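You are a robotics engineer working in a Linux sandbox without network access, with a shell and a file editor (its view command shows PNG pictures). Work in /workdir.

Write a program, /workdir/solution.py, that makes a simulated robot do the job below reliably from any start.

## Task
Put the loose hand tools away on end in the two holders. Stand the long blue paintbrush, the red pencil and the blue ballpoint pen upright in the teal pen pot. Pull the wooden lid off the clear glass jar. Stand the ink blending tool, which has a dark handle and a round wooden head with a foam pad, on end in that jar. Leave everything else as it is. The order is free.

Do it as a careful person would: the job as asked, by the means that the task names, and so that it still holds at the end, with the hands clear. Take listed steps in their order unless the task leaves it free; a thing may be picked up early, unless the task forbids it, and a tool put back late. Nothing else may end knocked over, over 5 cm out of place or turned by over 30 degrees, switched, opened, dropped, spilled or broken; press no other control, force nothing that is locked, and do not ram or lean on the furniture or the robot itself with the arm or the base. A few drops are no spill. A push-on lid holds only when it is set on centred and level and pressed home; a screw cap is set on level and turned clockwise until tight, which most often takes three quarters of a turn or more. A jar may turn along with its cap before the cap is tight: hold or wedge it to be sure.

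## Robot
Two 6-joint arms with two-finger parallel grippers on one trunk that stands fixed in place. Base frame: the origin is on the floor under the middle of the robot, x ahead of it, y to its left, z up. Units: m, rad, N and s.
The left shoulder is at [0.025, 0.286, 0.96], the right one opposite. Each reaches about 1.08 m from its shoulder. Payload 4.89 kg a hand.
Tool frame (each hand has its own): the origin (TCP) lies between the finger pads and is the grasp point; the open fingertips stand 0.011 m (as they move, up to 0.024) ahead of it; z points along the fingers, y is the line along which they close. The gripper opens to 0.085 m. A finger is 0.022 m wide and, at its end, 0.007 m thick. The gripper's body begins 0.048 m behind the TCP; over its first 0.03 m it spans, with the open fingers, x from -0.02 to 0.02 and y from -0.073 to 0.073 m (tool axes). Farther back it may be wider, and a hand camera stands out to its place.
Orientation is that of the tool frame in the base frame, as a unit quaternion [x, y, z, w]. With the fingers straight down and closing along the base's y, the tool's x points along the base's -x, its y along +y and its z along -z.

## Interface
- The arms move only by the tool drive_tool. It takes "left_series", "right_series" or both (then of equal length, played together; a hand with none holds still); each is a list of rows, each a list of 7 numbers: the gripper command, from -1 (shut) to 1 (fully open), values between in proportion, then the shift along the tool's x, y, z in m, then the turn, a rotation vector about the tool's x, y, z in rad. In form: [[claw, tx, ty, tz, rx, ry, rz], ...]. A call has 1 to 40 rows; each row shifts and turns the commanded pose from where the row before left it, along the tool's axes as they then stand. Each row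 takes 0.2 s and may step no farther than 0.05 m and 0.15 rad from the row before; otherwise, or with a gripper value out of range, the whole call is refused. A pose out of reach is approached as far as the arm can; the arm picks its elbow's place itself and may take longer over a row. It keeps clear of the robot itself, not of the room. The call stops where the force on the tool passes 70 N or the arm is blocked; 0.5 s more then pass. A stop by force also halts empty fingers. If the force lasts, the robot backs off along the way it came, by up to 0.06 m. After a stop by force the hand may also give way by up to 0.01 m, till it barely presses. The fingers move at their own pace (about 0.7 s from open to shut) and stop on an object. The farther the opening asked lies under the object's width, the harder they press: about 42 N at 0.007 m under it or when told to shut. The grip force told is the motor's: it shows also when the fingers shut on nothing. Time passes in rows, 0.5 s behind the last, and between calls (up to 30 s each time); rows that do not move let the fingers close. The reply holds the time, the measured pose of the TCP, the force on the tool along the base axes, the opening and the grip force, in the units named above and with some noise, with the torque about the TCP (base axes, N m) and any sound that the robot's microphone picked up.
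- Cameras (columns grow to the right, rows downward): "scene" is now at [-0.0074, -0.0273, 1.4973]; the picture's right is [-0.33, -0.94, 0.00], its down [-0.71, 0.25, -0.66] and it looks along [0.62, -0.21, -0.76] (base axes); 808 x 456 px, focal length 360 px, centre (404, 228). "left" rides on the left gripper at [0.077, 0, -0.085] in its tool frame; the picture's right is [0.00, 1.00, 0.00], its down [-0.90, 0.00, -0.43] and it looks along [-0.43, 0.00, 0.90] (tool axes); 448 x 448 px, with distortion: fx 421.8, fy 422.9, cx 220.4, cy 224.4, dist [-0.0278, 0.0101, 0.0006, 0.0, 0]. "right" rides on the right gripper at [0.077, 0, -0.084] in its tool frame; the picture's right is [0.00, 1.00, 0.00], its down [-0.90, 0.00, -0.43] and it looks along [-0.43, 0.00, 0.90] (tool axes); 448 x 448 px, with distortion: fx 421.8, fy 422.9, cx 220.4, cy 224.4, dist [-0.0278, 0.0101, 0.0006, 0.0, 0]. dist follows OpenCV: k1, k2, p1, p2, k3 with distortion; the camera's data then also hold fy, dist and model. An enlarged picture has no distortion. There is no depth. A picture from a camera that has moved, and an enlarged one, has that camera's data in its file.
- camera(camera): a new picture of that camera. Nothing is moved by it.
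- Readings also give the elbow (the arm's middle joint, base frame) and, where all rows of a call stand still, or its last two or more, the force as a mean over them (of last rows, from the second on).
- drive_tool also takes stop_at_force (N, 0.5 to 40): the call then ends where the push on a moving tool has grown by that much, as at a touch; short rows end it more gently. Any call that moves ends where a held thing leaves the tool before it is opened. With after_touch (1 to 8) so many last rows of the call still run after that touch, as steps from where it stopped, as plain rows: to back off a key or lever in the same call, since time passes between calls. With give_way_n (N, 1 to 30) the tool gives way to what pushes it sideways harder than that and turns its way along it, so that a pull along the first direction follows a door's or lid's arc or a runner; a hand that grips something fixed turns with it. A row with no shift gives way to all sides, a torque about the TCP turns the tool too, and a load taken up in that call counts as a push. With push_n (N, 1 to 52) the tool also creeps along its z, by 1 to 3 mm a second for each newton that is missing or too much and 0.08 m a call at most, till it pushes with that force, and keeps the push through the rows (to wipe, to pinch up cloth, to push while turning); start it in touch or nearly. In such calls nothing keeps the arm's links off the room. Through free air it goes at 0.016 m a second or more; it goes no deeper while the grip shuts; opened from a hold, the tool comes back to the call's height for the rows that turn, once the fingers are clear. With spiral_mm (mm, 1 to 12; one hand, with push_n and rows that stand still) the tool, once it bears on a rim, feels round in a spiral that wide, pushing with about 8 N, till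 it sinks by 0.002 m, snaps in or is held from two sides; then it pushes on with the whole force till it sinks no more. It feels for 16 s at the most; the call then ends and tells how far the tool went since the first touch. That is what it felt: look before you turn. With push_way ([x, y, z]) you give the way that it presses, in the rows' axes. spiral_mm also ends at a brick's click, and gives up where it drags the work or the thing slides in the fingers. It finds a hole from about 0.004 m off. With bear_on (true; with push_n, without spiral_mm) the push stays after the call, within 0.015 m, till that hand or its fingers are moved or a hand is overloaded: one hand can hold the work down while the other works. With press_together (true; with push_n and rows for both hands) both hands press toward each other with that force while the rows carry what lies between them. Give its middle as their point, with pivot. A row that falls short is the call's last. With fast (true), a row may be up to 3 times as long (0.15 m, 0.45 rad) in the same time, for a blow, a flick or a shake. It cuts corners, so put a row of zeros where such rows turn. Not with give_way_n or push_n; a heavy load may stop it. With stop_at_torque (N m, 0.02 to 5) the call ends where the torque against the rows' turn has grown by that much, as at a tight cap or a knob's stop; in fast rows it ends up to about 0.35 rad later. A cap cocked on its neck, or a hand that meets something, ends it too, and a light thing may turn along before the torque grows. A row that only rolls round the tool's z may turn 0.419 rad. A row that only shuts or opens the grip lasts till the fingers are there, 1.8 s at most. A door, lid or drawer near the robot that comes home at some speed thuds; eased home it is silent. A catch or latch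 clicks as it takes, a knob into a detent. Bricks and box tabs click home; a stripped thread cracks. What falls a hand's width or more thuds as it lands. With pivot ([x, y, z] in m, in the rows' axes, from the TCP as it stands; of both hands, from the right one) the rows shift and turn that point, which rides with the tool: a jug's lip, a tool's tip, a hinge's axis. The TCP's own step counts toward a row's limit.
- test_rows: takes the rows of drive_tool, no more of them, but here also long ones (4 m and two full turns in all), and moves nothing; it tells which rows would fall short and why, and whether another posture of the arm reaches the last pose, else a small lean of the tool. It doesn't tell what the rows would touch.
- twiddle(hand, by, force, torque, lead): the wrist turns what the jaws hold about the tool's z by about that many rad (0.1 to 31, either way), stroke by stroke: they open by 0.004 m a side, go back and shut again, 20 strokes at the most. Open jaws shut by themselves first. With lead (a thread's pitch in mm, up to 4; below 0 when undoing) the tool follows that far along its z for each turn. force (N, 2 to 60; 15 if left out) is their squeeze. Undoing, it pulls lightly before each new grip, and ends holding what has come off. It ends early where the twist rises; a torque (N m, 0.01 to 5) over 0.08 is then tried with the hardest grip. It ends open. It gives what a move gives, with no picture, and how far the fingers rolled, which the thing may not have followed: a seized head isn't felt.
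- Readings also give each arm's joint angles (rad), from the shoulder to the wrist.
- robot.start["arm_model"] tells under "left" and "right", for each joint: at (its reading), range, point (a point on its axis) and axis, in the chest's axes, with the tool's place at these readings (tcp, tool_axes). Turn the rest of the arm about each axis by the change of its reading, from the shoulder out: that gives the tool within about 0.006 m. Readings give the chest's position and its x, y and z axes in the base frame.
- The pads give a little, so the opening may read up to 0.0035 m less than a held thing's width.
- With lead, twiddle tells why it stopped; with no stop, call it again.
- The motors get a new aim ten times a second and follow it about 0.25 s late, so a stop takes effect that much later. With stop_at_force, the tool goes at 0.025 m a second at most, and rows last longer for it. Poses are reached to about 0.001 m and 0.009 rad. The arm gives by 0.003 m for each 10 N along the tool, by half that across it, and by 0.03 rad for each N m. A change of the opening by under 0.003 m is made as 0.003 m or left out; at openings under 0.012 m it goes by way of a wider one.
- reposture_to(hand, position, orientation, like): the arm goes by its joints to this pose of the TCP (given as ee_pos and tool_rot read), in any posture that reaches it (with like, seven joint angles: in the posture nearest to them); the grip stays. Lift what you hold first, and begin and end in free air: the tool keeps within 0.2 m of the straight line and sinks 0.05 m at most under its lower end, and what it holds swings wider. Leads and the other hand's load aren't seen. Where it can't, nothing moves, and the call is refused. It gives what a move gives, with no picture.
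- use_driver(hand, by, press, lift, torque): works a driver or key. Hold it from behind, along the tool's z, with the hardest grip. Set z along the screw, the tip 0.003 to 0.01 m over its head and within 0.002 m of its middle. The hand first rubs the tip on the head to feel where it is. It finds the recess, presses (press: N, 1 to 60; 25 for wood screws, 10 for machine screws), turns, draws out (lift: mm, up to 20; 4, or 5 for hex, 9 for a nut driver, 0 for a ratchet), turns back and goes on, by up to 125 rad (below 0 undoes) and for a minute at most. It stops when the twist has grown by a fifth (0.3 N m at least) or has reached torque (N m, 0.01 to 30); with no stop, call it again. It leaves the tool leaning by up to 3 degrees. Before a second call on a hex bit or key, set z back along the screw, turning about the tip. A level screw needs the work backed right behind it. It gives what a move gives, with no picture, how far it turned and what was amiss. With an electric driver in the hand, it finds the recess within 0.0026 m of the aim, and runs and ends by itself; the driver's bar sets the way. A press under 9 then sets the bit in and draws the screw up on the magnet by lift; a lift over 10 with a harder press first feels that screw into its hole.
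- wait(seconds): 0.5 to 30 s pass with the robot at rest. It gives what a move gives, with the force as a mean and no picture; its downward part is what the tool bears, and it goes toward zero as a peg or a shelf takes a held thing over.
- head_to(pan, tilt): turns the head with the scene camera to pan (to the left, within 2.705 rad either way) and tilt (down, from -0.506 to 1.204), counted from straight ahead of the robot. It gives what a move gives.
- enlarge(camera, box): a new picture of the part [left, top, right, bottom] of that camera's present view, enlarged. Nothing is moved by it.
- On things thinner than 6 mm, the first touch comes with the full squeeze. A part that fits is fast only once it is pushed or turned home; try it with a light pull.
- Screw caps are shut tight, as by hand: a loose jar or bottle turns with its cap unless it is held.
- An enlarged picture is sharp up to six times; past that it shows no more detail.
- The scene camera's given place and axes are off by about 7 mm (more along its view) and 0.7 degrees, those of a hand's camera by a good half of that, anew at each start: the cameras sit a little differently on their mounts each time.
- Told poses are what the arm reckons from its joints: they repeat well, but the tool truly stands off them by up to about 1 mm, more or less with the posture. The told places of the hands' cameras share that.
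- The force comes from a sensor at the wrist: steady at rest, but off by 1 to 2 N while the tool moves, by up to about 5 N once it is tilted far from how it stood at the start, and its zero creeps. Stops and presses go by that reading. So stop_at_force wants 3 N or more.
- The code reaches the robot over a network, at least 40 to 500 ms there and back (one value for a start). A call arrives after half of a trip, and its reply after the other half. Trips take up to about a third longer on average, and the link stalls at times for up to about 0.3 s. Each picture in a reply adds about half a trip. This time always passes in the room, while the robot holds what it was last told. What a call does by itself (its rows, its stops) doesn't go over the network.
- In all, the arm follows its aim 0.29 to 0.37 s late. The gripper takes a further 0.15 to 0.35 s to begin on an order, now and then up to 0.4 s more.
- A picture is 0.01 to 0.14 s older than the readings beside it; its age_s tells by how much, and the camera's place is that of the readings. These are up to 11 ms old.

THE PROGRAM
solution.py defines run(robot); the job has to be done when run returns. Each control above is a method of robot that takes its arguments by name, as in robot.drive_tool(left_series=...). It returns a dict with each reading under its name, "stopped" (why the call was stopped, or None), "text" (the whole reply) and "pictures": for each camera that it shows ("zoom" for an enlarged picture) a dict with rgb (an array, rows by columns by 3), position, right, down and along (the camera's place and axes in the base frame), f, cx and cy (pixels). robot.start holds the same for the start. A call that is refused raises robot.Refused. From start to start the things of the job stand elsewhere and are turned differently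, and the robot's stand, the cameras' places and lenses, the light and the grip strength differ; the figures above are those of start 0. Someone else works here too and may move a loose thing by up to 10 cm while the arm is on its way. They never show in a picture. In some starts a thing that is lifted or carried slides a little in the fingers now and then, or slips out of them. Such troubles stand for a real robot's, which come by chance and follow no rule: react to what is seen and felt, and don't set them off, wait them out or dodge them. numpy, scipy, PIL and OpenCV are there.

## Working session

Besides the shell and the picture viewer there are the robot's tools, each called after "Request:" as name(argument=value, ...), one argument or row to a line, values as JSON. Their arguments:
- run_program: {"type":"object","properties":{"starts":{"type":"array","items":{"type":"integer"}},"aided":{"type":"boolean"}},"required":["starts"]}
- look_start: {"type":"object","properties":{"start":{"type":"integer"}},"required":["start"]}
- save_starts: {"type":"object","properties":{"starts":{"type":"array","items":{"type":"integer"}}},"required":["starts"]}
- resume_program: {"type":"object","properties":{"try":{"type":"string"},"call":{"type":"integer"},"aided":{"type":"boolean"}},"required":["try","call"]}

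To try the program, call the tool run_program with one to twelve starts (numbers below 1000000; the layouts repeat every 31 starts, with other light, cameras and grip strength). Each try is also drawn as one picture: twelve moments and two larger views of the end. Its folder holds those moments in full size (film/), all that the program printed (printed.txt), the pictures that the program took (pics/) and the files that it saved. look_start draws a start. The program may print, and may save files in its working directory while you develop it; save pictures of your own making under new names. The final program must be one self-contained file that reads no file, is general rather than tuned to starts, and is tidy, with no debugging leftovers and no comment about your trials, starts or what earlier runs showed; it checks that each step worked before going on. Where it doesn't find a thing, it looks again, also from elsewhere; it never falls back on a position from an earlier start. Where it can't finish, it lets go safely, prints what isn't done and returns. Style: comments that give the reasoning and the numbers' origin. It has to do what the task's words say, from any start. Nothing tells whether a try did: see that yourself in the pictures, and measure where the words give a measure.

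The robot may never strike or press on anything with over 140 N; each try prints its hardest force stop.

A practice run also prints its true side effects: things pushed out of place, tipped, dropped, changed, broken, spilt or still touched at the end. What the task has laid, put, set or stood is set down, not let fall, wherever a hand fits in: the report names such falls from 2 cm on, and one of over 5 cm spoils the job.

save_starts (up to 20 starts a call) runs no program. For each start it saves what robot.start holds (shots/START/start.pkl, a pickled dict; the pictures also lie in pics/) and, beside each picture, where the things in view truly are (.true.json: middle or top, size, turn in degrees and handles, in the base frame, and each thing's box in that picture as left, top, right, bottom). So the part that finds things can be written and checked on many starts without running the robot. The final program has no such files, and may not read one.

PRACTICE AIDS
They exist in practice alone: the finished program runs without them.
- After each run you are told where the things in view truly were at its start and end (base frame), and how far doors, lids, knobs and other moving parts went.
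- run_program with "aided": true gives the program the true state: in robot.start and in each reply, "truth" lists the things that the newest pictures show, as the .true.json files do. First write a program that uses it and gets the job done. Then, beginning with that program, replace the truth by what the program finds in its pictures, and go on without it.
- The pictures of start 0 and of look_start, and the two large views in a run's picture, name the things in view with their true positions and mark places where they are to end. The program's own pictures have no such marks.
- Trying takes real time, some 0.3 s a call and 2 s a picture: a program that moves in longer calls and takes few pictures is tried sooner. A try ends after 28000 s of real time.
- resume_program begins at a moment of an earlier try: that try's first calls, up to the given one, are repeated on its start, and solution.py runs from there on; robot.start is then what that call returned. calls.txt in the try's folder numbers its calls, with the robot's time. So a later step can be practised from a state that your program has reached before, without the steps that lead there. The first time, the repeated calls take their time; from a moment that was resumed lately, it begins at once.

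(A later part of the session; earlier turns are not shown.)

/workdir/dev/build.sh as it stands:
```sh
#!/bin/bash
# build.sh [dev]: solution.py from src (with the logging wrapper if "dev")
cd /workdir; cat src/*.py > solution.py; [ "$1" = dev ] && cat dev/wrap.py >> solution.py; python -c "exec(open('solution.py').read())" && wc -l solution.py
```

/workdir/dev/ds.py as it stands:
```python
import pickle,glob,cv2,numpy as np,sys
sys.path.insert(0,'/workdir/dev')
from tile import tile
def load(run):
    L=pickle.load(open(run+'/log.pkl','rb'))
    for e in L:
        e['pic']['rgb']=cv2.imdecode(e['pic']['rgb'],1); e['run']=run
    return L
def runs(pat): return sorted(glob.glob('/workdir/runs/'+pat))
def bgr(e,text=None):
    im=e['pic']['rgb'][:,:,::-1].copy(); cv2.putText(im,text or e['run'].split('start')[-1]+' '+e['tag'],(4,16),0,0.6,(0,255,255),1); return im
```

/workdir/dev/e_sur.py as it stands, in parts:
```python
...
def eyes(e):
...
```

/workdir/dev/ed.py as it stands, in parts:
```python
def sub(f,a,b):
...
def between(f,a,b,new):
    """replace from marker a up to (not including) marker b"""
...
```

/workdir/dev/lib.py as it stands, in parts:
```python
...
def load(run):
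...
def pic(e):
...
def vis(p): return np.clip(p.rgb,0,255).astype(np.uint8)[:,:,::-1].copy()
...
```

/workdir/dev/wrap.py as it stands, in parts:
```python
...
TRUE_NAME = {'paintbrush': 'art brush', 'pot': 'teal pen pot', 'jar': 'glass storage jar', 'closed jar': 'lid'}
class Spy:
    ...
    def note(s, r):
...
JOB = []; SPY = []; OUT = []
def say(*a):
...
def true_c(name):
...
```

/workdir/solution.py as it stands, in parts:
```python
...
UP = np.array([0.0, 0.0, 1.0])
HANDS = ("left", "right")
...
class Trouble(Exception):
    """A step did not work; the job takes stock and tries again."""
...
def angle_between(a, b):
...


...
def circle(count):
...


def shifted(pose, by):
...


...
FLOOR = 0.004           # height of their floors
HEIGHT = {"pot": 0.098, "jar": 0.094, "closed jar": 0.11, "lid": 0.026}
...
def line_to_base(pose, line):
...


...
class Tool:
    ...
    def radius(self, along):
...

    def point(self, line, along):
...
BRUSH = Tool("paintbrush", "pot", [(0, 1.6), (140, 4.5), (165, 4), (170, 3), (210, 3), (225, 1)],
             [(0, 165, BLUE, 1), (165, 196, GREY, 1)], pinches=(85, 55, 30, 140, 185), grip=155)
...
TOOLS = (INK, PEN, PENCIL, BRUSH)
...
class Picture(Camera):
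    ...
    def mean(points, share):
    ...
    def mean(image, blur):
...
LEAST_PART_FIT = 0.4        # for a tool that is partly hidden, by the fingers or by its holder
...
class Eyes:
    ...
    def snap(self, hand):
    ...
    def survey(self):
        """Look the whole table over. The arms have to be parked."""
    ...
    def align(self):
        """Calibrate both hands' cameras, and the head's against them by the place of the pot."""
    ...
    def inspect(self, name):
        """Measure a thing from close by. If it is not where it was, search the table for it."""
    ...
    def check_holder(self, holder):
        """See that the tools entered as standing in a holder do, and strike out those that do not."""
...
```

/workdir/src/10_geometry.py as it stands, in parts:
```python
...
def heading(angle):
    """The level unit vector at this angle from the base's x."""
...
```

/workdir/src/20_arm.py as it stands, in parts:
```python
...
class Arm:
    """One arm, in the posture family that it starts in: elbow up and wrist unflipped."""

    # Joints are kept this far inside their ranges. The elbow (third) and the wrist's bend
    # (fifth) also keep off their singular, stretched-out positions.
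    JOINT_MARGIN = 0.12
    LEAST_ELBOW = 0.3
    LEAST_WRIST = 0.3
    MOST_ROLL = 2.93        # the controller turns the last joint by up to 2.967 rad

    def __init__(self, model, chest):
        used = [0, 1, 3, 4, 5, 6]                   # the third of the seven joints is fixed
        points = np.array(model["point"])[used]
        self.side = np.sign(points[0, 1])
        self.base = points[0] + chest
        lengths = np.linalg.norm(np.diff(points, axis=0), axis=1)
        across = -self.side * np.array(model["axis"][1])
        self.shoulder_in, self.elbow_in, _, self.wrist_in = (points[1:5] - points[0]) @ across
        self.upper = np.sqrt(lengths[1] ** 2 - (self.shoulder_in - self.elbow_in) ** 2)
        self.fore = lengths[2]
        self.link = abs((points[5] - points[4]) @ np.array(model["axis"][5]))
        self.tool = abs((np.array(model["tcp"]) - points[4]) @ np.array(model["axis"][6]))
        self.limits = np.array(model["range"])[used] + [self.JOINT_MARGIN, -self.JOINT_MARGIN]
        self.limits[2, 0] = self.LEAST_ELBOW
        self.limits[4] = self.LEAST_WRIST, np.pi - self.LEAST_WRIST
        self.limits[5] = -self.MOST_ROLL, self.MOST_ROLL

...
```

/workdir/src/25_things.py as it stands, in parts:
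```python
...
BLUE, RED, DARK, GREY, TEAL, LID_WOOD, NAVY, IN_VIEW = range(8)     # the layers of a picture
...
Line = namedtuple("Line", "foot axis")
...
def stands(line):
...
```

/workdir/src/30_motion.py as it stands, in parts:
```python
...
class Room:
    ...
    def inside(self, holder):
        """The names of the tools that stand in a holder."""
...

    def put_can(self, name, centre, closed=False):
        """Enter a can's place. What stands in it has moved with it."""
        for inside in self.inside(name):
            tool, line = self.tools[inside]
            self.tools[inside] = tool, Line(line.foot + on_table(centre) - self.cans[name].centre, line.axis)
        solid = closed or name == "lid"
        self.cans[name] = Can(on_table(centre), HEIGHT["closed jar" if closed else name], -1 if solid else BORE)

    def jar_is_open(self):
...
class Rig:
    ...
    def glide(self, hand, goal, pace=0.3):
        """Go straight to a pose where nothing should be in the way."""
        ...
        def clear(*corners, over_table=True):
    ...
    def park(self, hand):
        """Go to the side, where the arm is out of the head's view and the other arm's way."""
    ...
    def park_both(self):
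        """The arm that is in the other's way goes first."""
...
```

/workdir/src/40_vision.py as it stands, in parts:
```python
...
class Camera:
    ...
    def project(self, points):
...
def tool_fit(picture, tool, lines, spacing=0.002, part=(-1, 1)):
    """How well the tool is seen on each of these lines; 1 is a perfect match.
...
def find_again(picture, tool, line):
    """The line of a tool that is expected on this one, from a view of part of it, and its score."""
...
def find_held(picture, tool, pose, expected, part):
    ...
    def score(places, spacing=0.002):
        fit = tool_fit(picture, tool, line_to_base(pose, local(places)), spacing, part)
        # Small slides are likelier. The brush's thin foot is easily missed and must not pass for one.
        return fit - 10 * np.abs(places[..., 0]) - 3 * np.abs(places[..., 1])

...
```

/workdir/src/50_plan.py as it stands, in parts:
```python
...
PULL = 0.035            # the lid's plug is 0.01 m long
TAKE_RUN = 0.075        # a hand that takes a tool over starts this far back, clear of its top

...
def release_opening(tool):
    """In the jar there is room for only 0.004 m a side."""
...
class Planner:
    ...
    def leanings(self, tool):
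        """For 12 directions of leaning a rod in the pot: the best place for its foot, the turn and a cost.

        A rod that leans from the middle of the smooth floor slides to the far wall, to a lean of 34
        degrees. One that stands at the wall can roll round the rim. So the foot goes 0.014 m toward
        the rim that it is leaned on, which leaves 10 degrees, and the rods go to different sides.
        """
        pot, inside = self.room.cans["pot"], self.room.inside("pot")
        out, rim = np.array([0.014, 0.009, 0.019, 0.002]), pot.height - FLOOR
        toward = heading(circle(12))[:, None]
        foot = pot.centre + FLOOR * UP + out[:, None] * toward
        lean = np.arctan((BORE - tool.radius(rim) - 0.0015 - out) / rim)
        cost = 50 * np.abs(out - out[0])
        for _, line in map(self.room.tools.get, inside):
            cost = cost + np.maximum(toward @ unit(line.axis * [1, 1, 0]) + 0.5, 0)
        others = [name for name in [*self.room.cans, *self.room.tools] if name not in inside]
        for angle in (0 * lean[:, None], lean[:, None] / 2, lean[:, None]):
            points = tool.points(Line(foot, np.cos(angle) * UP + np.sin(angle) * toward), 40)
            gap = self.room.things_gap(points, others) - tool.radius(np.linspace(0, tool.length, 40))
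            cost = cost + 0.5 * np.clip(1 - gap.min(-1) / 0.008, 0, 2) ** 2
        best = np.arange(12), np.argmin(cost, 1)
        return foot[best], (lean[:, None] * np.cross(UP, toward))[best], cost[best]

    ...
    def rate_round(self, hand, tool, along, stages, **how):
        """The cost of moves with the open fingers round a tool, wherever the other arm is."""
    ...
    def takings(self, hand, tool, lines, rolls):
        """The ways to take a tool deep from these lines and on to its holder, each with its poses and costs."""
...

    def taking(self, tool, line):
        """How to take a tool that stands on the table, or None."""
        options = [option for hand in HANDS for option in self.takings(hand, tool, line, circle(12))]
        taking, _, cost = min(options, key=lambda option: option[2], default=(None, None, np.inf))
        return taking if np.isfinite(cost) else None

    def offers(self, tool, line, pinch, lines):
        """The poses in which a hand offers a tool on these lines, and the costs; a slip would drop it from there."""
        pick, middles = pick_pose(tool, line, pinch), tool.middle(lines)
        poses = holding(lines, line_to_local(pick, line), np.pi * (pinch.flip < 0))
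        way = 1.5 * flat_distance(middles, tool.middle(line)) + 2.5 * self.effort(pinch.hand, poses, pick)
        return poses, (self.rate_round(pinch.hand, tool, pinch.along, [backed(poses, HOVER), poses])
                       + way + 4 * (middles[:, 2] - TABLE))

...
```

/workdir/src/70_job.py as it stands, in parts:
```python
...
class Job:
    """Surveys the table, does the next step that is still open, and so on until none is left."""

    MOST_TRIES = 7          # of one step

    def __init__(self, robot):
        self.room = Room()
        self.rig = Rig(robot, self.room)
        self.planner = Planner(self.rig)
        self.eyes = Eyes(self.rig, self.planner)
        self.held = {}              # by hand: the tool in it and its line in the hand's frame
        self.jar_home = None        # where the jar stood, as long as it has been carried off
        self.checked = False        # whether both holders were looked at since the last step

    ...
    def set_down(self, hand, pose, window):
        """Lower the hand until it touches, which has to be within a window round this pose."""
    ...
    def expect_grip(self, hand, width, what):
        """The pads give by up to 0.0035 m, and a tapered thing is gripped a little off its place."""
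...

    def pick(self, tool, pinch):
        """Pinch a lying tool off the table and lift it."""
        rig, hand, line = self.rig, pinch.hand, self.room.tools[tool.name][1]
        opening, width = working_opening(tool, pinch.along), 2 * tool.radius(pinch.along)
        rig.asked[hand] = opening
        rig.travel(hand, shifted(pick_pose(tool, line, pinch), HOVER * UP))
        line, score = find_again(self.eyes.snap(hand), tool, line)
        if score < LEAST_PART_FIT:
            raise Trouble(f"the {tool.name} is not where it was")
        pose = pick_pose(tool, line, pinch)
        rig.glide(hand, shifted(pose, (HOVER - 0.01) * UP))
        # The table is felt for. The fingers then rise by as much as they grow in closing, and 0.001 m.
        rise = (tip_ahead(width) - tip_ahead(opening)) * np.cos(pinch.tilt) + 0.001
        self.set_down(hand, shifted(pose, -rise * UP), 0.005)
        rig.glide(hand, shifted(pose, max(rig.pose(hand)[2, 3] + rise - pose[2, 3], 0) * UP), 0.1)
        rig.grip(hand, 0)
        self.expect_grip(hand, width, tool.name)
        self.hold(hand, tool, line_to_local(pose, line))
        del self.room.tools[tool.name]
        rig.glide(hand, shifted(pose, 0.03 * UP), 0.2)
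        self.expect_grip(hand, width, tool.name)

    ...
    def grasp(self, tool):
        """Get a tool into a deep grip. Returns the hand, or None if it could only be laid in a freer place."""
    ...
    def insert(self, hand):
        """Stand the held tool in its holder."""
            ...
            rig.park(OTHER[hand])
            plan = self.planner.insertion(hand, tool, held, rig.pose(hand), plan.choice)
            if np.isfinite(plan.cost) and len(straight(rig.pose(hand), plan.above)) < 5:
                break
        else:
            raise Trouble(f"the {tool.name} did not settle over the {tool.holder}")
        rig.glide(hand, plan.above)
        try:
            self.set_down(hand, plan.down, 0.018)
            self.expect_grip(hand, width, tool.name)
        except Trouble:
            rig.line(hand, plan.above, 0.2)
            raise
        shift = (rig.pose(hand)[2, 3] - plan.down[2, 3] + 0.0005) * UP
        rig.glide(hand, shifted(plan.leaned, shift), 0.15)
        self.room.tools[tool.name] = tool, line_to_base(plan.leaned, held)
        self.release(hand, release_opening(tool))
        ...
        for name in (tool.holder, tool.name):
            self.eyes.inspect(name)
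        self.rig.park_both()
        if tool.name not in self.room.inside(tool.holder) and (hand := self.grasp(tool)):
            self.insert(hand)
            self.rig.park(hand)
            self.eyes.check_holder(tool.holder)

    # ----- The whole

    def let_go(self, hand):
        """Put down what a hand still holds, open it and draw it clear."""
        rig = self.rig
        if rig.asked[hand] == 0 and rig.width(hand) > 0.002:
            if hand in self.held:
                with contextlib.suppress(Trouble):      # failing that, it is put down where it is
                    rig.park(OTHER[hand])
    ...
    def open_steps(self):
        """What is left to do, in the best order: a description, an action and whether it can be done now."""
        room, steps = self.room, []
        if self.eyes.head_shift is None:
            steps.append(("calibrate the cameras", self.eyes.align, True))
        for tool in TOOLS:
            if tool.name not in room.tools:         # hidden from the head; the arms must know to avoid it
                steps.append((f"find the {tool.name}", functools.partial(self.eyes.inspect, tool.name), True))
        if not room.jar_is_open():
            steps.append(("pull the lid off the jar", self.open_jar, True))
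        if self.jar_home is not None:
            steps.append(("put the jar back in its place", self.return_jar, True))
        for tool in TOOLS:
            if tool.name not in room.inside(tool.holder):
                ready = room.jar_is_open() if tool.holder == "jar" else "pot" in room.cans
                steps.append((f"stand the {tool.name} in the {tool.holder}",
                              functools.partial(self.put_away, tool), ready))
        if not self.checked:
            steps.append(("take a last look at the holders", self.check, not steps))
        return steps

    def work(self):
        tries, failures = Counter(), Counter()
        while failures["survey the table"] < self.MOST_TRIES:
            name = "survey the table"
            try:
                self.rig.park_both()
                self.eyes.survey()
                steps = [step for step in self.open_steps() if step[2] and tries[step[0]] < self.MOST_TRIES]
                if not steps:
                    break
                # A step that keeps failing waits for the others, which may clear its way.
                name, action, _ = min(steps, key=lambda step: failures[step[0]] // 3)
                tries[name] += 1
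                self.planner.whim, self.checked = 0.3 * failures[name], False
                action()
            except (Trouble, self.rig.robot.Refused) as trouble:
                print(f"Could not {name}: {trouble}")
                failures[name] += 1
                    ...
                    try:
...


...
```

```bash
cd /workdir; export OMP_NUM_THREADS=1 OPENBLAS_NUM_THREADS=1
python - <<'E'
exec(open('dev/ed.py').read())
sub('20_arm.py','''    LEAST_WRIST = 0.3
''','''    LEAST_WRIST = 0.3
    MOST_WRIST = 2.48       # from 2.5 rad on, the controller finds the hand too near the forearm
''')
sub('20_arm.py','self.LEAST_WRIST, np.pi - self.LEAST_WRIST','self.LEAST_WRIST, self.MOST_WRIST')
sub('40_vision.py','''        # Small slides are likelier. The brush's thin foot is easily missed and must not pass for one.
        return fit - 10 * np.abs(places[..., 0]) - 3 * np.abs(places[..., 1])''','''        # Small slides are likelier. A thin foot is easily missed, and must not pass for a slide up.
        return fit - 3 * np.abs(places[..., :2]).sum(-1) + 7 * np.minimum(places[..., 0], 0)''')
sub('30_motion.py','''    def put_can(self''','''    def is_put_away(self, tool):
        """Whether a tool is upright in its holder. 0.4 rad is midway between a rod as it is left and one that has slid."""
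        return tool.name in self.inside(tool.holder) and angle_between(self.tools[tool.name][1].axis, UP) < 0.4

    def put_can(self''')
sub('50_plan.py','''out, rim = np.array([0.014, 0.009, 0.019, 0.002]), pot.height - FLOOR''','''out, rim = FOOT_OUT + np.array([0, -0.005, 0.005, -0.012]), pot.height - FLOOR''')
sub('50_plan.py','tool.radius(rim) - 0.0015 - out','tool.radius(rim) - RIM_GAP - out')
sub('50_plan.py','''TAKE_RUN = 0.075 ''','''FOOT_OUT = 0.014
RIM_GAP = 0.0015
TAKE_RUN = 0.075 ''')
between('50_plan.py','    def taking(self','    def offers(','''    def way_out(self, tool, line):
        """The shift that draws a standing tool clear: along its axis, and over the rim if it is in its holder."""
        rise = 0.025 + HEIGHT[tool.holder] * (tool.name in self.room.inside(tool.holder))
        return rise * line.axis / line.axis[2] + 0.005 * UP

    def taking(self, tool, line):
        """How to take a standing tool, or None."""
        options = []
        for hand in HANDS:
            for taking, pose, cost in self.takings(hand, tool, line, circle(12)):
                stages = [pose, shifted(pose, self.way_out(tool, line))]
                options.append((cost + self.rate_round(hand, tool, tool.grip, stages), taking))
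        cost, taking = min(options, key=lambda option: option[0], default=(np.inf, None))
        return taking if np.isfinite(cost) else None

''')
sub('70_job.py','''        else:
            line, score = find_again(self.eyes.snap(hand), tool, line)
            if score < LEAST_PART_FIT:
                raise Trouble(f"the {tool.name} is not where it was")
        pose = holding''','''        elif tool.name not in self.room.inside(tool.holder):
            line = self.look_again(hand, tool, line)
        pose = holding''')
sub('70_job.py','''        line, score = find_again(self.eyes.snap(hand), tool, line)
        if score < LEAST_PART_FIT:
            raise Trouble(f"the {tool.name} is not where it was")
        pose = pick_pose''','''        line = self.look_again(hand, tool, line)
        pose = pick_pose''')
sub('70_job.py','''    def pick(self, tool, pinch):''','''    def look_again(self, hand, tool, line):
        """The line of a tool on the table, as seen by the hand that is about to take it."""
        line, score = find_again(self.eyes.snap(hand), tool, line)
        if score < LEAST_PART_FIT:
            raise Trouble(f"the {tool.name} is not where it was")
        return line

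    def pick(self, tool, pinch):''')
sub('70_job.py','''            del self.room.tools[tool.name]
            rig.glide(hand, shifted(pose, 0.03 * UP), 0.2)
        self.expect_grip(hand, 2 * tool.radius(tool.grip), tool.name)''','''            clear = shifted(pose, self.planner.way_out(tool, line))
            del self.room.tools[tool.name]
            rig.glide(hand, shifted(pose, 0.005 * UP), 0.1)
            rig.glide(hand, clear, 0.2)
        self.expect_grip(hand, 2 * tool.radius(tool.grip), tool.name)''')
between('70_job.py','            self.set_down(hand, plan.down, 0.018)','    # ----- The whole','''            self.set_down(hand, plan.down, 0.025)
            self.expect_grip(hand, width, tool.name)
        except Trouble:
            rig.line(hand, plan.above, 0.2)
            raise
        # The touch tells where the floor is along the tool; it is leaned about that point.
        down = shifted(plan.down, (rig.pose(hand)[2, 3] - plan.down[2, 3] + 0.0005) * UP)
        leaned = plan.leaned @ np.linalg.inv(plan.down) @ down
        rig.glide(hand, leaned, 0.1)
        self.room.tools[tool.name] = tool, line_to_base(plan.leaned, held)
        self.release(hand, release_opening(tool))
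        rig.glide(hand, shifted(leaned, (plan.away - plan.leaned)[:3, 3]), 0.15)

    def put_away(self, tool):
        """Take a tool to its holder. One that has slid there is taken out and stood anew."""
        self.eyes.inspect(tool.holder)
        if tool.name in self.room.inside(tool.holder):
            self.eyes.check_holder(tool.holder)
        else:
            self.eyes.inspect(tool.name)
        self.rig.park_both()
        if not self.room.is_put_away(tool) and (hand := self.grasp(tool)):
            self.insert(hand)
            self.rig.park(hand)
            self.eyes.check_holder(tool.holder)

''')
between('70_job.py','''        for tool in TOOLS:
            if tool.name not in room.inside(tool.holder):''','            except (Trouble, self.rig.robot.Refused) as trouble:','''        for tool in TOOLS:
            action = functools.partial(self.put_away, tool)
            if tool.name not in room.inside(tool.holder):
                ready = room.jar_is_open() if tool.holder == "jar" else "pot" in room.cans
                steps.append((f"stand the {tool.name} in the {tool.holder}", action, ready))
            elif not room.is_put_away(tool):
                ready = self.planner.taking(*room.tools[tool.name]) is not None
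                steps.append((f"straighten the {tool.name} in the {tool.holder}", action, ready))
        if not self.checked:
            steps.append((self.LAST_LOOK, self.check, True))
        return steps

    def work(self):
        tries, failures = Counter(), Counter()
        while failures[self.SURVEY] < self.MOST_TRIES:
            name = self.SURVEY
            try:
                self.rig.park_both()
                self.eyes.survey()
                steps = [step for step in self.open_steps() if step[2] and tries[step[0]] < self.MOST_TRIES]
                if not steps:
                    break
                # A step that keeps failing waits for the others, which may clear its way.
                name, action, _ = min(steps, key=lambda step: (step[0] == self.LAST_LOOK, failures[step[0]] // 3))
                tries[name] += 1
                self.planner.whim, self.checked = 0.3 * failures[name], False
                action()
''')
sub('70_job.py','''    MOST_TRIES = 7          # of one step
''','''    MOST_TRIES = 7          # of one step
    SURVEY, LAST_LOOK = "survey the table", "take a last look at the holders"
''')
E
cat > dev/x12.py <<'E'

import json
def run(robot):
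    global FOOT_OUT, RIM_GAP
    for l in (JOB, SPY, OUT): l.clear()
    spy = Spy(robot); SPY.append(spy); job = Job(spy); JOB.append(job); rig,room,eyes=job.rig,job.room,job.eyes
    rnd=np.random.default_rng(int(abs(true_c('pot')[1])*1e4)); rec=[]; cur={}
    def tr(n): t=spy.T[TRUE_NAME[n]]; return t['centre']+[t['yaw']]
    rel=job.release
    def release(hand,o):
        if BRUSH.name in room.inside('pot') and hand in job.held:
            spy.note(robot.camera(camera=hand)); l=room.tools[BRUSH.name][1]
            cur.update(pot0=list(room.cans['pot'].centre),pot1=tr('pot'),b1=tr('paintbrush'),foot=list(l.foot),axis=list(l.axis),y=list(rig.pose(hand)[:3,1]),z=list(rig.pose(hand)[:3,2]))
        rel(hand,o)
    job.release=release
    room.is_put_away=lambda t:False
    ch=eyes.check_holder; fresh=[0]
    def check(h):
        if not fresh[0]: ch(h)
        fresh[0]=0
    eyes.check_holder=check
    k=rnd.integers(6); t0=time.time()
    while time.time()-t0<1700:
        try:
            if eyes.head_shift is None or BRUSH.name not in room.inside('pot'):
                fresh[0]=0; rig.park_both(); eyes.survey()
                if eyes.head_shift is None: eyes.align(); continue
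            FOOT_OUT,RIM_GAP=GRID[k%len(GRID)]; cur.clear(); job.planner.whim=.3
            job.put_away(BRUSH); fresh[0]=1
            if cur: k+=1; rec.append(dict(cur,e=FOOT_OUT,gap=RIM_GAP,pot2=tr('pot'),b2=tr('paintbrush')))
        except Trouble as e:
            fresh[0]=0; say('TROUBLE',e)
            for h in sorted(HANDS,key=lambda h:h in job.held):
                with contextlib.suppress(Trouble): job.let_go(h)
    json.dump(rec,open('rec.json','w'))
    open('trace.txt', 'w').write('\n'.join(OUT) + '\n'); pickle.dump(spy.log, open('log.pkl', 'wb'))
GRID=[(e,g) for g in (.0015,-.0025) for e in (.011,.017,.023)]
E
cd dev; python sim.py 15 18 20 24 25 3 | cut -c1-250; cd ..; cat src/*.py dev/wrap.py dev/x12.py > solution.py; python -c "import solution"
```

```text
 15        t497 cpu33 lid4 ink P6 ink 12 penP2 pen18 pencP3 penc16 painP2 pain19  Not done: straighten the pen in the pot
 18        t495 cpu30 lid6 ink P5 ink 12 penP6 pen17 pencP2 penc17 painP2 pain18  
 20        t606 cpu33 lid9 ink P5 ink 13 penP2 pen15 pencP8 penc30 painP3 pain16  Not done: straighten the pen in the pot
 24        t701 cpu34 lid6 ink P5 ink 11 penP3 pen12 pencP7 penc29 painP7 pain30  
 25        t569 cpu27 lid10 ink P5 ink 12 penP3 pen14 pencP8 penc29 painP2 pain18  
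  3        t676 cpu30 lid8 ink P5 ink 12 penP3 pen11 pencP8 penc27 painP7 pain29  Not done: straighten the pen in the pot
```

Request:
run_program(
  starts=[201,202,205,206,210,211,23,208],
  aided=true,
)

```text
start 201: the program ran to its end; ended at 1469 s after 665 calls; force stops 0; side effects: none; picture: runs/023_start201/film.png
truly, at the start (base frame, m): art brush middle [0.73, 0.073, 0.765], turned 113.0 degrees; teal pen pot middle [0.826, -0.096, 0.809], turned -81.0 degrees; pencil middle [0.685, -0.09, 0.764], turned 26.0 degrees; pen middle [0.668, -0.348, 0.765], turned -74.0 degrees; glass storage jar middle [0.808, -0.327, 0.807], turned -40.0 degrees; ink blending tool middle [0.744, 0.31, 0.775], turned -90.0 degrees; lid middle [0.808, -0.327, 0.857], turned -40.0 degrees
truly, at the end (base frame, m): art brush middle [0.826, -0.124, 0.856], turned -85.0 degrees; teal pen pot middle [0.822, -0.094, 0.809], turned -82.0 degrees; pencil middle [0.685, -0.09, 0.764], turned 26.0 degrees; pen middle [0.668, -0.348, 0.765], turned -74.0 degrees; glass storage jar middle [0.808, -0.327, 0.807], turned -40.0 degrees; ink blending tool middle [0.744, 0.31, 0.775], turned -90.0 degrees; lid middle [0.808, -0.327, 0.857], turned -40.0 degrees; bottom page margin middle [0.941, -0.121, 0.762], turned to 0.0 degrees (shut -150.0, open 150.0); yellow letter n sticker middle [0.945, -0.376, 0.763], turned -176.0 degrees; yellow letter u sticker middle [0.966, -0.374, 0.763], turned -178.0 degrees; black rubber mallet middle [0.935, -0.491, 0.775], turned -90.0 degrees; yellow letter f sticker middle [0.985, -0.362, 0.763], turned -152.0 degrees; lower page margin middle [0.986, -0.121, 0.762], turned to -0.0 degrees (shut -150.0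, open 150.0); wax paper sheet middle [1.007, -0.335, 0.762], its own corners [[0.9, -0.356, 0.762], [0.925, -0.406, 0.762], [1.114, -0.311, 0.762], [1.096, -0.274, 0.762]], 100% lying open; yellow letter n sticker middle [1.014, -0.349, 0.763], turned -126.0 degrees; yellow letter o sticker middle [1.051, -0.332, 0.764], turned -48.0 degrees
truly, parts that move: press crank turns from 0 (shut) to 360 (open) degrees: 0 at the start, 0 to 0 on the way, 0 at the end; bottom page margin turns from -150 (shut) to 150 (open) degrees: 0 at the start, 0 to 0 on the way, 0 at the end; lower page margin turns from -150 (shut) to 150 (open) degrees: -0 at the start, -0 to -0 on the way, -0 at the end; dotted tape end turns from -70 (shut) to 70 (open) degrees: -0 at the start, -0 to -0 on the way, -0 at the end

start 202: the program ran to its end; ended at 1464 s after 680 calls; force stops 0; side effects: none; picture: runs/023_start202/film.png
truly, at the start (base frame, m): art brush middle [0.632, -0.003, 0.765], turned 54.0 degrees; teal pen pot middle [0.78, -0.255, 0.809], turned 154.0 degrees; pencil middle [0.826, -0.09, 0.764], turned -89.0 degrees; pen middle [0.638, -0.29, 0.765], turned -80.0 degrees; glass storage jar middle [0.695, -0.454, 0.807], turned -103.0 degrees; ink blending tool middle [0.744, 0.26, 0.775], turned -90.0 degrees; lid middle [0.695, -0.454, 0.857], turned -103.0 degrees
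truly, at the end (base frame, m): art brush middle [0.794, -0.266, 0.856], turned -74.0 degrees; teal pen pot middle [0.786, -0.237, 0.809], turned 154.0 degrees; pencil middle [0.826, -0.09, 0.764], turned -89.0 degrees; pen middle [0.638, -0.29, 0.765], turned -80.0 degrees; glass storage jar middle [0.695, -0.454, 0.807], turned -103.0 degrees; ink blending tool middle [0.744, 0.26, 0.775], turned -90.0 degrees; lid middle [0.695, -0.454, 0.857], turned -103.0 degrees; yellow letter n sticker middle [0.945, -0.427, 0.763], turned -176.0 degrees; black rubber mallet middle [0.935, -0.541, 0.775], turned -90.0 degrees; brown card offcut middle [0.869, -0.586, 0.76], turned -90.0 degrees; yellow letter u sticker middle [0.965, -0.424, 0.763], turned -178.0 degrees; yellow letter f sticker middle [0.985, -0.412, 0.763], turned -152.0 degrees; bottom page margin middle [0.94, -0.172, 0.762], turned to 0.0 degrees (shut -150.0, open 150.0); wax paper sheet middle [1.007, -0.385, 0.762], its own corners [[0.9, -0.406, 0.762], [0.925, -0.456, 0.762], [1.114, -0.362, 0.762], [1.096, -0.324, 0.762]], 100% lying open; yellow letter n sticker middle [1.014, -0.399, 0.763], turned -126.0 degrees; cream card offcut middle [0.866, -0.657, 0.76], turned -65.0 degrees
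truly, parts that move: embossing folder lid turns from 0 (shut) to 78 (open) degrees: -0 at the start, -0 to -0 on the way, -0 at the end; press bed slides from 0 (shut) to 165 (open) mm: 0 at the start, 0 to 0 on the way, 0 at the end; press crank turns from 0 (shut) to 360 (open) degrees: 0 at the start, 0 to 0 on the way, 0 at the end; bottom page margin turns from -150 (shut) to 150 (open) degrees: 0 at the start, 0 to 0 on the way, 0 at the end; lower page margin turns from -150 (shut) to 150 (open) degrees: -0 at the start, -0 to -0 on the way, -0 at the end; dotted tape end turns from -70 (shut) to 70 (open) degrees: -0 at the start, -0 to -0 on the way, -0 at the end

start 205: the program ran to its end; ended at 1416 s after 671 calls; force stops 0; side effects: none; picture: runs/023_start205/film.png
truly, at the start (base frame, m): art brush middle [0.853, 0.293, 0.765], turned -179.0 degrees; teal pen pot middle [0.872, 0.162, 0.809], turned -175.0 degrees; pencil middle [0.712, 0.053, 0.764], turned 98.0 degrees; pen middle [0.825, -0.514, 0.765], turned 58.0 degrees; glass storage jar middle [0.727, -0.183, 0.807], turned -105.0 degrees; ink blending tool middle [0.794, 0.36, 0.775], turned -90.0 degrees; lid middle [0.727, -0.183, 0.857], turned -105.0 degrees
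truly, at the end (base frame, m): art brush middle [0.839, 0.131, 0.875], turned -152.0 degrees; teal pen pot middle [0.87, 0.15, 0.809], turned -171.0 degrees; pencil middle [0.712, 0.053, 0.764], turned 98.0 degrees; pen middle [0.825, -0.514, 0.765], turned 58.0 degrees; glass storage jar middle [0.727, -0.183, 0.807], turned -105.0 degrees; ink blending tool middle [0.794, 0.36, 0.775], turned -90.0 degrees; blue banner die-cut middle [1.044, 0.154, 0.762], turned -90.0 degrees; yellow ticket die-cut middle [1.057, 0.19, 0.763], turned -90.0 degrees; beige camera print card middle [1.051, 0.106, 0.762], turned -90.0 degrees; lid middle [0.727, -0.183, 0.857], turned -105.0 degrees; yellow tab die-cut middle [1.083, 0.135, 0.763], turned -90.0 degrees
truly, parts that move: bottom page margin turns from -150 (shut) to 150 (open) degrees: 0 at the start, 0 to 0 on the way, 0 at the end; lower page margin turns from -150 (shut) to 150 (open) degrees: -0 at the start, -0 to -0 on the way, -0 at the end; press crank turns from 0 (shut) to 360 (open) degrees: 0 at the start, 0 to 0 on the way, 0 at the end; punch catch drawer slides from 0 (shut) to 100 (open) mm: 0 at the start, 0 to 0 on the way, 0 at the end

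start 206: the program ran to its end; ended at 1379 s after 666 calls; force stops 0; side effects: none; picture: runs/023_start206/film.png
truly, at the start (base frame, m): art brush middle [0.762, 0.06, 0.765], turned 82.0 degrees; teal pen pot middle [0.801, -0.121, 0.809], turned 144.0 degrees; pencil middle [0.637, 0.037, 0.764], turned -29.0 degrees; pen middle [0.634, -0.452, 0.765], turned -101.0 degrees; glass storage jar middle [0.727, -0.453, 0.807], turned -156.0 degrees; ink blending tool middle [0.744, 0.26, 0.775], turned -90.0 degrees; lid middle [0.727, -0.453, 0.857], turned -156.0 degrees
truly, at the end (base frame, m): art brush middle [0.814, -0.142, 0.857], turned -67.0 degrees; teal pen pot middle [0.805, -0.114, 0.809], turned 150.0 degrees; pencil middle [0.637, 0.037, 0.764], turned -29.0 degrees; pen middle [0.634, -0.452, 0.765], turned -101.0 degrees; glass storage jar middle [0.727, -0.453, 0.807], turned -156.0 degrees; ink blending tool middle [0.744, 0.26, 0.775], turned -90.0 degrees; lid middle [0.727, -0.453, 0.857], turned -156.0 degrees; bottom page margin middle [0.941, -0.171, 0.762], turned to 0.0 degrees (shut -150.0, open 150.0); yellow letter n sticker middle [0.945, -0.426, 0.763], turned -176.0 degrees; lower page margin middle [0.986, -0.171, 0.762], turned to -0.0 degrees (shut -150.0, open 150.0); yellow letter u sticker middle [0.966, -0.424, 0.763], turned -178.0 degrees; yellow letter f sticker middle [0.985, -0.412, 0.763], turned -152.0 degrees; wax paper sheet middle [1.007, -0.385, 0.762], its own corners [[0.9, -0.406, 0.762], [0.925, -0.456, 0.762], [1.114, -0.361, 0.762], [1.096, -0.324, 0.762]], 100% lying open; black rubber mallet middle [0.935, -0.541, 0.775], turned -90.0 degrees; yellow letter n sticker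 middle [1.014, -0.399, 0.763], turned -126.0 degrees; yellow letter p sticker middle [1.039, -0.383, 0.763], turned -170.0 degrees
truly, parts that move: embossing folder lid turns from 0 (shut) to 78 (open) degrees: -0 at the start, -0 to -0 on the way, -0 at the end; press bed slides from 0 (shut) to 165 (open) mm: 0 at the start, 0 to 0 on the way, 0 at the end; press crank turns from 0 (shut) to 360 (open) degrees: 0 at the start, 0 to 0 on the way, 0 at the end; bottom page margin turns from -150 (shut) to 150 (open) degrees: 0 at the start, 0 to 0 on the way, 0 at the end; lower page margin turns from -150 (shut) to 150 (open) degrees: -0 at the start, -0 to -0 on the way, -0 at the end

start 210: the program ran to its end; ended at 1491 s after 710 calls; force stops 0; side effects: none; picture: runs/023_start210/film.png
truly, at the start (base frame, m): art brush middle [0.895, 0.114, 0.765], turned -95.0 degrees; teal pen pot middle [0.672, -0.017, 0.809], turned 20.0 degrees; pencil middle [0.701, 0.159, 0.764], turned -85.0 degrees; pen middle [0.762, -0.115, 0.765], turned 178.0 degrees; glass storage jar middle [0.868, -0.396, 0.807], turned -7.0 degrees; ink blending tool middle [0.794, 0.36, 0.775], turned -90.0 degrees; lid middle [0.868, -0.396, 0.857], turned -7.0 degrees
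truly, at the end (base frame, m): art brush middle [0.676, -0.043, 0.876], turned -56.0 degrees; teal pen pot middle [0.66, -0.012, 0.809], turned 18.0 degrees; pencil middle [0.701, 0.159, 0.764], turned -85.0 degrees; pen middle [0.762, -0.115, 0.765], turned 178.0 degrees; glass storage jar middle [0.868, -0.396, 0.807], turned -7.0 degrees; ink blending tool middle [0.794, 0.36, 0.775], turned -90.0 degrees; lid middle [0.868, -0.396, 0.857], turned -7.0 degrees
truly, parts that move: bottom page margin turns from -150 (shut) to 150 (open) degrees: 0 at the start, 0 to 0 on the way, 0 at the end; lower page margin turns from -150 (shut) to 150 (open) degrees: -0 at the start, -0 to -0 on the way, -0 at the end

start 211: the program ran to its end; ended at 1514 s after 640 calls; force stops 0; side effects: none; picture: runs/023_start211/film.png
truly, at the start (base frame, m): art brush middle [0.793, 0.017, 0.765], turned 91.0 degrees; teal pen pot middle [0.679, -0.086, 0.809], turned 92.0 degrees; pencil middle [0.692, 0.028, 0.764], turned -27.0 degrees; pen middle [0.694, -0.252, 0.765], turned 137.0 degrees; glass storage jar middle [0.783, -0.466, 0.807], turned -34.0 degrees; ink blending tool middle [0.794, 0.31, 0.775], turned -90.0 degrees
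truly, at the end (base frame, m): art brush middle [0.681, -0.054, 0.856], turned 86.0 degrees; teal pen pot middle [0.68, -0.085, 0.809], turned 89.0 degrees; pencil middle [0.692, 0.028, 0.764], turned -27.0 degrees; pen middle [0.694, -0.252, 0.765], turned 137.0 degrees; glass storage jar middle [0.783, -0.466, 0.807], turned -34.0 degrees; ink blending tool middle [0.794, 0.31, 0.775], turned -90.0 degrees; lid middle [0.783, -0.466, 0.857], turned -34.0 degrees
truly, parts that move: press crank turns from 0 (shut) to 360 (open) degrees: 0 at the start, 0 to 0 on the way, 0 at the end; bottom page margin turns from -150 (shut) to 150 (open) degrees: 0 at the start, 0 to 0 on the way, 0 at the end; lower page margin turns from -150 (shut) to 150 (open) degrees: -0 at the start, -0 to -0 on the way, -0 at the end

start 23: the program ran to its end; ended at 1475 s after 657 calls; force stops 0; side effects: none; picture: runs/023_start23/film.png
truly, at the start (base frame, m): art brush middle [0.81, 0.2, 0.765], turned 0.0 degrees; teal pen pot middle [0.775, -0.087, 0.809], turned 17.0 degrees; pencil middle [0.65, 0.302, 0.764], turned -96.0 degrees; pen middle [0.634, -0.496, 0.765], turned -155.0 degrees; glass storage jar middle [0.683, -0.326, 0.807], turned 107.0 degrees; ink blending tool middle [0.744, 0.26, 0.775], turned -90.0 degrees; lid middle [0.683, -0.326, 0.857], turned 107.0 degrees
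truly, at the end (base frame, m): art brush middle [0.766, -0.049, 0.876], turned 101.0 degrees; teal pen pot middle [0.77, -0.084, 0.809], turned 16.0 degrees; pencil middle [0.65, 0.302, 0.764], turned -96.0 degrees; pen middle [0.634, -0.496, 0.765], turned -155.0 degrees; glass storage jar middle [0.683, -0.326, 0.807], turned 107.0 degrees; ink blending tool middle [0.744, 0.26, 0.775], turned -90.0 degrees; lid middle [0.683, -0.326, 0.857], turned 107.0 degrees; blue banner die-cut middle [0.994, 0.054, 0.762], turned -90.0 degrees; yellow ticket die-cut middle [1.007, 0.09, 0.763], turned -90.0 degrees; beige camera print card middle [1.0, 0.006, 0.762], turned -90.0 degrees; yellow tab die-cut middle [1.033, 0.035, 0.763], turned -90.0 degrees; dark brown paper strip middle [1.024, -0.075, 0.763], its own corners [[1.154, 0.004, 0.762], [0.891, -0.149, 0.762], [0.894, -0.154, 0.762], [1.157, -0.001, 0.762]], 100% lying open; bottom page margin middle [0.94, -0.172, 0.762], turned to 0.0 degrees (shut -150.0, open 150.0); small yellow heart die-cut middle [1.075, 0.033, 0.763], turned -90.0 degrees; blue and white label middle [1.082, 0.037, 0.762], turned -90.0 degrees; blue file tab die-cut middle [1.092, 0.081, 0.762], turned -90.0 degrees
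truly, parts that move: embossing folder lid turns from 0 (shut) to 78 (open) degrees: -0 at the start, -0 to -0 on the way, -0 at the end; press bed slides from 0 (shut) to 165 (open) mm: 0 at the start, 0 to 0 on the way, 0 at the end; press crank turns from 0 (shut) to 360 (open) degrees: 0 at the start, 0 to 0 on the way, 0 at the end; bottom page margin turns from -150 (shut) to 150 (open) degrees: 0 at the start, 0 to 0 on the way, 0 at the end; lower page margin turns from -150 (shut) to 150 (open) degrees: -0 at the start, -0 to -0 on the way, -0 at the end

start 208: the program ran to its end; ended at 1516 s after 838 calls; force stops 0; side effects: none; picture: runs/023_start208/film.png
truly, at the start (base frame, m): art brush middle [0.838, 0.201, 0.765], turned -7.0 degrees; teal pen pot middle [0.863, -0.15, 0.809], turned -146.0 degrees; pencil middle [0.673, -0.059, 0.764], turned -50.0 degrees; pen middle [0.668, -0.485, 0.765], turned -113.0 degrees; glass storage jar middle [0.689, -0.205, 0.807], turned -22.0 degrees; ink blending tool middle [0.794, 0.26, 0.775], turned -90.0 degrees; lid middle [0.689, -0.205, 0.857], turned -22.0 degrees
truly, at the end (base frame, m): art brush middle [0.892, -0.155, 0.857], turned -10.0 degrees; teal pen pot middle [0.863, -0.15, 0.809], turned -146.0 degrees; pencil middle [0.673, -0.059, 0.764], turned -50.0 degrees; pen middle [0.668, -0.485, 0.765], turned -113.0 degrees; glass storage jar middle [0.689, -0.205, 0.807], turned -22.0 degrees; ink blending tool middle [0.794, 0.26, 0.775], turned -90.0 degrees
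truly, parts that move: embossing folder lid turns from 0 (shut) to 78 (open) degrees: -0 at the start, -0 to -0 on the way, -0 at the end; press bed slides from 0 (shut) to 165 (open) mm: 0 at the start, 0 to 0 on the way, 0 at the end; press crank turns from 0 (shut) to 360 (open) degrees: 0 at the start, 0 to 0 on the way, 0 at the end; bottom page margin turns from -150 (shut) to 150 (open) degrees: 0 at the start, 0 to 0 on the way, 0 at the end; lower page margin turns from -150 (shut) to 150 (open) degrees: -0 at the start, -0 to -0 on the way, -0 at the end; dotted tape end turns from -70 (shut) to 70 (open) degrees: -0 at the start, -0 to -0 on the way, -0 at the end
```

```bash
cd /workdir; export OMP_NUM_THREADS=1 OPENBLAS_NUM_THREADS=1
cat > dev/rec.py <<'E'
import json,glob,sys,numpy as np
from collections import defaultdict
R=[]
for f in sorted(glob.glob('/workdir/runs/'+sys.argv[1]+'*/rec.json')):
    rs=json.load(open(f)); s=f.split('start')[1].split('/')[0]
    for r in rs:
        r['s']=s; r['ok']=r['b2'][2]>.868; a=np.array(r['axis']); t=a[:2]/np.hypot(*a[:2]); n=np.array([-t[1],t[0]])
        p1=np.array(r['pot1'][:2]); b1=np.array(r['b1'][:3]); foot=np.array(r['foot'])
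        r['az']=np.degrees(np.arctan2(t[1],t[0])); r['rel']=(r['az']-r['pot1'][3])
        pe=np.array(r['pot0'][:2])-p1; be=b1[:2]-(foot+.1125*a)[:2]
        r['pe']=np.array([pe@t,pe@n])*1000; r['be']=np.array([be@t,be@n])*1000
        r['turn']=(r['b2'][3]-r['az']+180)%360-180; r['fin']=r['b2'][3]-r['pot2'][3]; r['cl']=abs(np.array(r['y'][:2])@t)
        R.append(r)
    print(s,''.join('+' if r['ok'] else '.' for r in rs),'troubles',open(f.replace('rec.json','trace.txt')).read().count('TROUBLE in put_away'))
if __name__=='__main__':
    G=defaultdict(list)
    for r in R: G[r['e'],r['gap']].append(r)
    for k in sorted(G): print(k,'%d/%d'%(sum(r['ok'] for r in G[k]),len(G[k])),'turn ok',[round(r['turn']) for r in G[k] if r['ok']],'bad',[round(r['turn']) for r in G[k] if not r['ok']])
    print('pot err',np.std([r['pe'] for r in R],0),'brush err',np.mean([r['be'] for r in R],0),np.std([r['be'] for r in R],0))
    for n in (8,10,12,14,16,18,20,24,32):
        print(n,'final az periodicity ok %.2f bad %.2f'%tuple(abs(np.mean([np.exp(1j*n*np.radians(r['fin'])) for r in R if r['ok']==v])) for v in (True,False)),end=' | ')
E
python dev/rec.py 023; grep -h "TROUBLE in put_away" runs/023*/trace.txt | cut -c30-110 | sort | uniq -c
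```

```text
201 ...+.++..++.+.. troubles 1
202 ..+..+..+.+++... troubles 0
205 .+..+.....+.++++ troubles 0
206 ++..+...+....++. troubles 0
208 . troubles 41
210 ++..+.++++..+++.+ troubles 0
211 .....+..+..+... troubles 0
23 .+++++.++..+..+ troubles 1
(0.011, -0.0025) 0/18 turn ok [] bad [8, 19, 8, 4, -3, 16, 8, -40, -1, 5, -7, 11, -5, -6, -33, -13, 2, 2]
(0.011, 0.0015) 7/20 turn ok [-1, -7, 5, -4, 1, -1, 5] bad [-47, 6, 11, 2, -9, 6, -13, -10, 11, -3, 2, 20, -34]
(0.017, -0.0025) 8/18 turn ok [-1, 1, 5, -1, 4, -7, -8, 0] bad [4, 13, 5, 3, -27, -3, -15, -5, -5, 37]
(0.017, 0.0015) 6/19 turn ok [-1, -2, 0, 0, 6, -5] bad [3, 39, 6, -9, 4, 14, 19, 23, -2, -19, -3, -52, 67]
(0.023, -0.0025) 14/17 turn ok [3, -8, 1, -7, 1, 1, -27, 7, -8, 6, 10, 8, 4, 11] bad [22, 56, -9]
(0.023, 0.0015) 13/19 turn ok [8, 10, -9, -3, -14, -10, 10, -20, 0, 4, 4, -3, 2] bad [77, -43, -119, -17, -44, -4]
pot err [1.30854255 0.92062444] brush err [-0.04876631 -0.03771626] [1.0118903  0.94709353]
8 final az periodicity ok 0.16 bad 0.18 | 10 final az periodicity ok 0.11 bad 0.20 | 12 final az periodicity ok 0.19 bad 0.09 | 14 final az periodicity ok 0.18 bad 0.08 | 16 final az periodicity ok 0.12 bad 0.14 | 18 final az periodicity ok 0.13 bad 0.18 | 20 final az periodicity ok 0.28 bad 0.05 | 24 final az periodicity ok 0.07 bad 0.13 | 32 final az periodicity ok 0.08 bad 0.10 |      41  no hand can take the paintbrush
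      1  the paintbrush is not in the left hand
      1  the paintbrush is not in the right hand
```

```bash
cd /workdir; export OMP_NUM_THREADS=1 OPENBLAS_NUM_THREADS=1; for s in 201 23; do grep -B12 -m1 "TROUBLE in" runs/023_start$s/trace.txt | grep -v -E " pic |can pot" | cut -c1-140; done; grep -h "upright" runs/023*/trace.txt | python -c "
import sys,re,numpy as np
A=np.array([[float(re.search(r'brush ([-\d.]+)',l).group(1))]+[float(x) for x in re.search(r'err\[([^\]]*)\]',l).group(1).split()] for l in sys.stdin])
e=np.linalg.norm(A[:,1:],axis=1); print(len(A),'score pct',np.percentile(A[:,0],[1,5,25,50,75]),'err pct',np.percentile(e[A[:,0]>=.4],[50,75,90,95,99,100]).round(1))
"; python - <<'E'
import sys; sys.argv=['x','023']; __name__='x'
exec(open('dev/rec.py').read())
for r in sorted([r for r in R if r['e']>.02],key=lambda r:r['ok']): 
    if not r['ok']: print(r['s'],r['gap'],'cl %.2f'%r['cl'],'pe',r['pe'].round(1),'be',r['be'].round(1),round(r['turn']))
print(np.round([r['cl'] for r in R if r['e']>.02 and r['ok']],1))
E
```

```text
237   522   feel right True short [-0.1  0.6 25.4] last 50 F [-1.8 -0.7 -1. ]
239   528   grip right 0.030 -> 0.0308
250   548   upright paintbrush 0.45 lean 21 err[-6.3  7.3 13.1] prior err[ 21.9 -13.7  17.9]
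250   548 PUT_AWAY paintbrush
255   560 TAKE paintbrush 
260   572   feel right False short [-0.2  0.2  0.3] last 5 F [-3.1 -1.6 -2.2]
261   573   grip right 0.000 -> 0.0000
262   575   grip right 0.032 -> 0.0329
263   578 TROUBLE in take the paintbrush is not in the right hand
 58    97 PUT_AWAY paintbrush
 66   122   tools paintb 0.97 err[ 0.3 -0.7] | ink bl 0.96 err[ 2.4 -0.1] | pencil 0.72 err[ 1.4 -5.5] 3.6s
 68   130   handover paintbrush left @0.085 t0.0 f1 [0.6703 0.2038 0.8749] slant -0.85 roll 3.1 3.5s
 68   130 PICK paintbrush 
 71   137   again paintbrush 0.84 err[ 0.3 -0.8] moved [-0.  -0.1  0. ]
 74   144   stop stopped in row 10 (left hand): the force on the tool changed []
 74   144   feel left True short [-0.6  0.2  5.4] last 10 F [ 0.1 -0.4  1.5]
 76   148   grip left 0.000 -> 0.0000
 76   148 TROUBLE in pick the paintbrush is not in the left hand
152 score pct [0.49   0.5655 0.61   0.66   0.73  ] err pct [ 1.7  2.2  2.8  3.6  5.  16.3]
201 ...+.++..++.+.. troubles 1
202 ..+..+..+.+++... troubles 0
205 .+..+.....+.++++ troubles 0
206 ++..+...+....++. troubles 0
208 . troubles 41
210 ++..+.++++..+++.+ troubles 0
211 .....+..+..+... troubles 0
23 .+++++.++..+..+ troubles 1
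201 0.0015 cl 0.50 pe [ 0.9 -0.9] be [0.6 0.6] 77
202 0.0015 cl 0.96 pe [-0.3  0.2] be [-1.4  0.1] -43
205 -0.0025 cl 0.86 pe [-1.3  0.1] be [-2.4 -2.1] 22
206 0.0015 cl 0.96 pe [-0.   1.9] be [ 1.1 -0.8] -119
206 -0.0025 cl 0.99 pe [-1.5 -1.4] be [1.8 1.4] 56
206 -0.0025 cl 0.71 pe [-1.6  1.4] be [ 1.8 -0.4] -9
210 0.0015 cl 0.96 pe [-0.9  0.6] be [-0.3  0.6] -17
211 0.0015 cl 0.86 pe [-1.1  0.5] be [0.7 0.2] -44
211 0.0015 cl 0.50 pe [-1.1 -0.5] be [ 0.1 -0.5] -4
[0.9 0.5 1.  0.9 0.7 0.3 0.5 0.9 0.3 1.  0.5 1.  0.9 0.3 0.9 0.  0.3 0.3
 0.5 0.  0.9 0.7 1.  0.9 0.7 0.5 0.5]
```

```bash
cd /workdir; export OMP_NUM_THREADS=1 OPENBLAS_NUM_THREADS=1; grep -B3 -E "upright paintbrush 0.(3|4)" runs/019_start205/trace.txt | grep -E "pic|paint" | cut -c1-100; python - <<'E'
exec(open('dev/lib.py').read())
L=load('/workdir/runs/019_start205'); es=[e for e in L if e['tag']=='check_holder' and 'paintbrush' in e['tools'] and stands(Line(*e['tools']['paintbrush'][1]))][:2]
L2=load('/workdir/runs/019_start201'); es+=[e for e in L2 if e['tag']=='check_holder' and 'paintbrush' in e['tools'] and stands(Line(*e['tools']['paintbrush'][1]))][:2]
ims=[]
for e in es:
    p=pic(e); t=e['truth']['art brush']; c=np.array(t['centre']); th=np.arccos((c[2]-.764)/.1125); ax=np.sin(th)*heading(np.radians(t['yaw']))+np.cos(th)*UP
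    l=Line(c-.1125*ax,ax); print(e['id'],tool_fit(p,BRUSH,l,.002,(.098,1)).round(2))
    m=p.project(BRUSH.point(l,.15)).astype(int); x0,y0=np.clip(m-80,0,288)
    a=vis(p)
    for s in (.098,.165,.196,.225): cv2.circle(a,tuple(p.project(BRUSH.point(l,s)).astype(int).tolist()),1,(0,255,255),-1)
    ims.append(np.vstack([cv2.resize(i[y0:y0+160,x0:x0+160],(320,320)) for i in (a,np.dstack([p.layers[BLUE],p.layers[GREY],0*p.layers[0]]).__mul__(255).astype(np.uint8))]))
cv2.imwrite('view/a.png',np.hstack(ims))
E
```

```text
366   717 pic 69 left check_holder
369   722 pic 70 left check_holder
369   722   upright paintbrush 0.4 lean 33 err[ 2.5 -8.2  2.1] prior err[ 1.5 -8.  18.6]
387   752 pic 76 left check_holder
390   757 pic 77 left check_holder
390   757   upright paintbrush 0.38 lean 32 err[ 4.3 -7.9  3.1] prior err[ 2.5 -8.2  2.1]
395   771 pic 78 right check_holder
396   771 pic 79 scene check_holder
396   771   upright paintbrush 0.45 lean 35 err[-0.7  0.3  0. ] prior err[ 2.5 -8.2  2.1]
019_205:69 0.14
019_205:70 0.43
019_201:67 0.05
019_201:68 0.79
```

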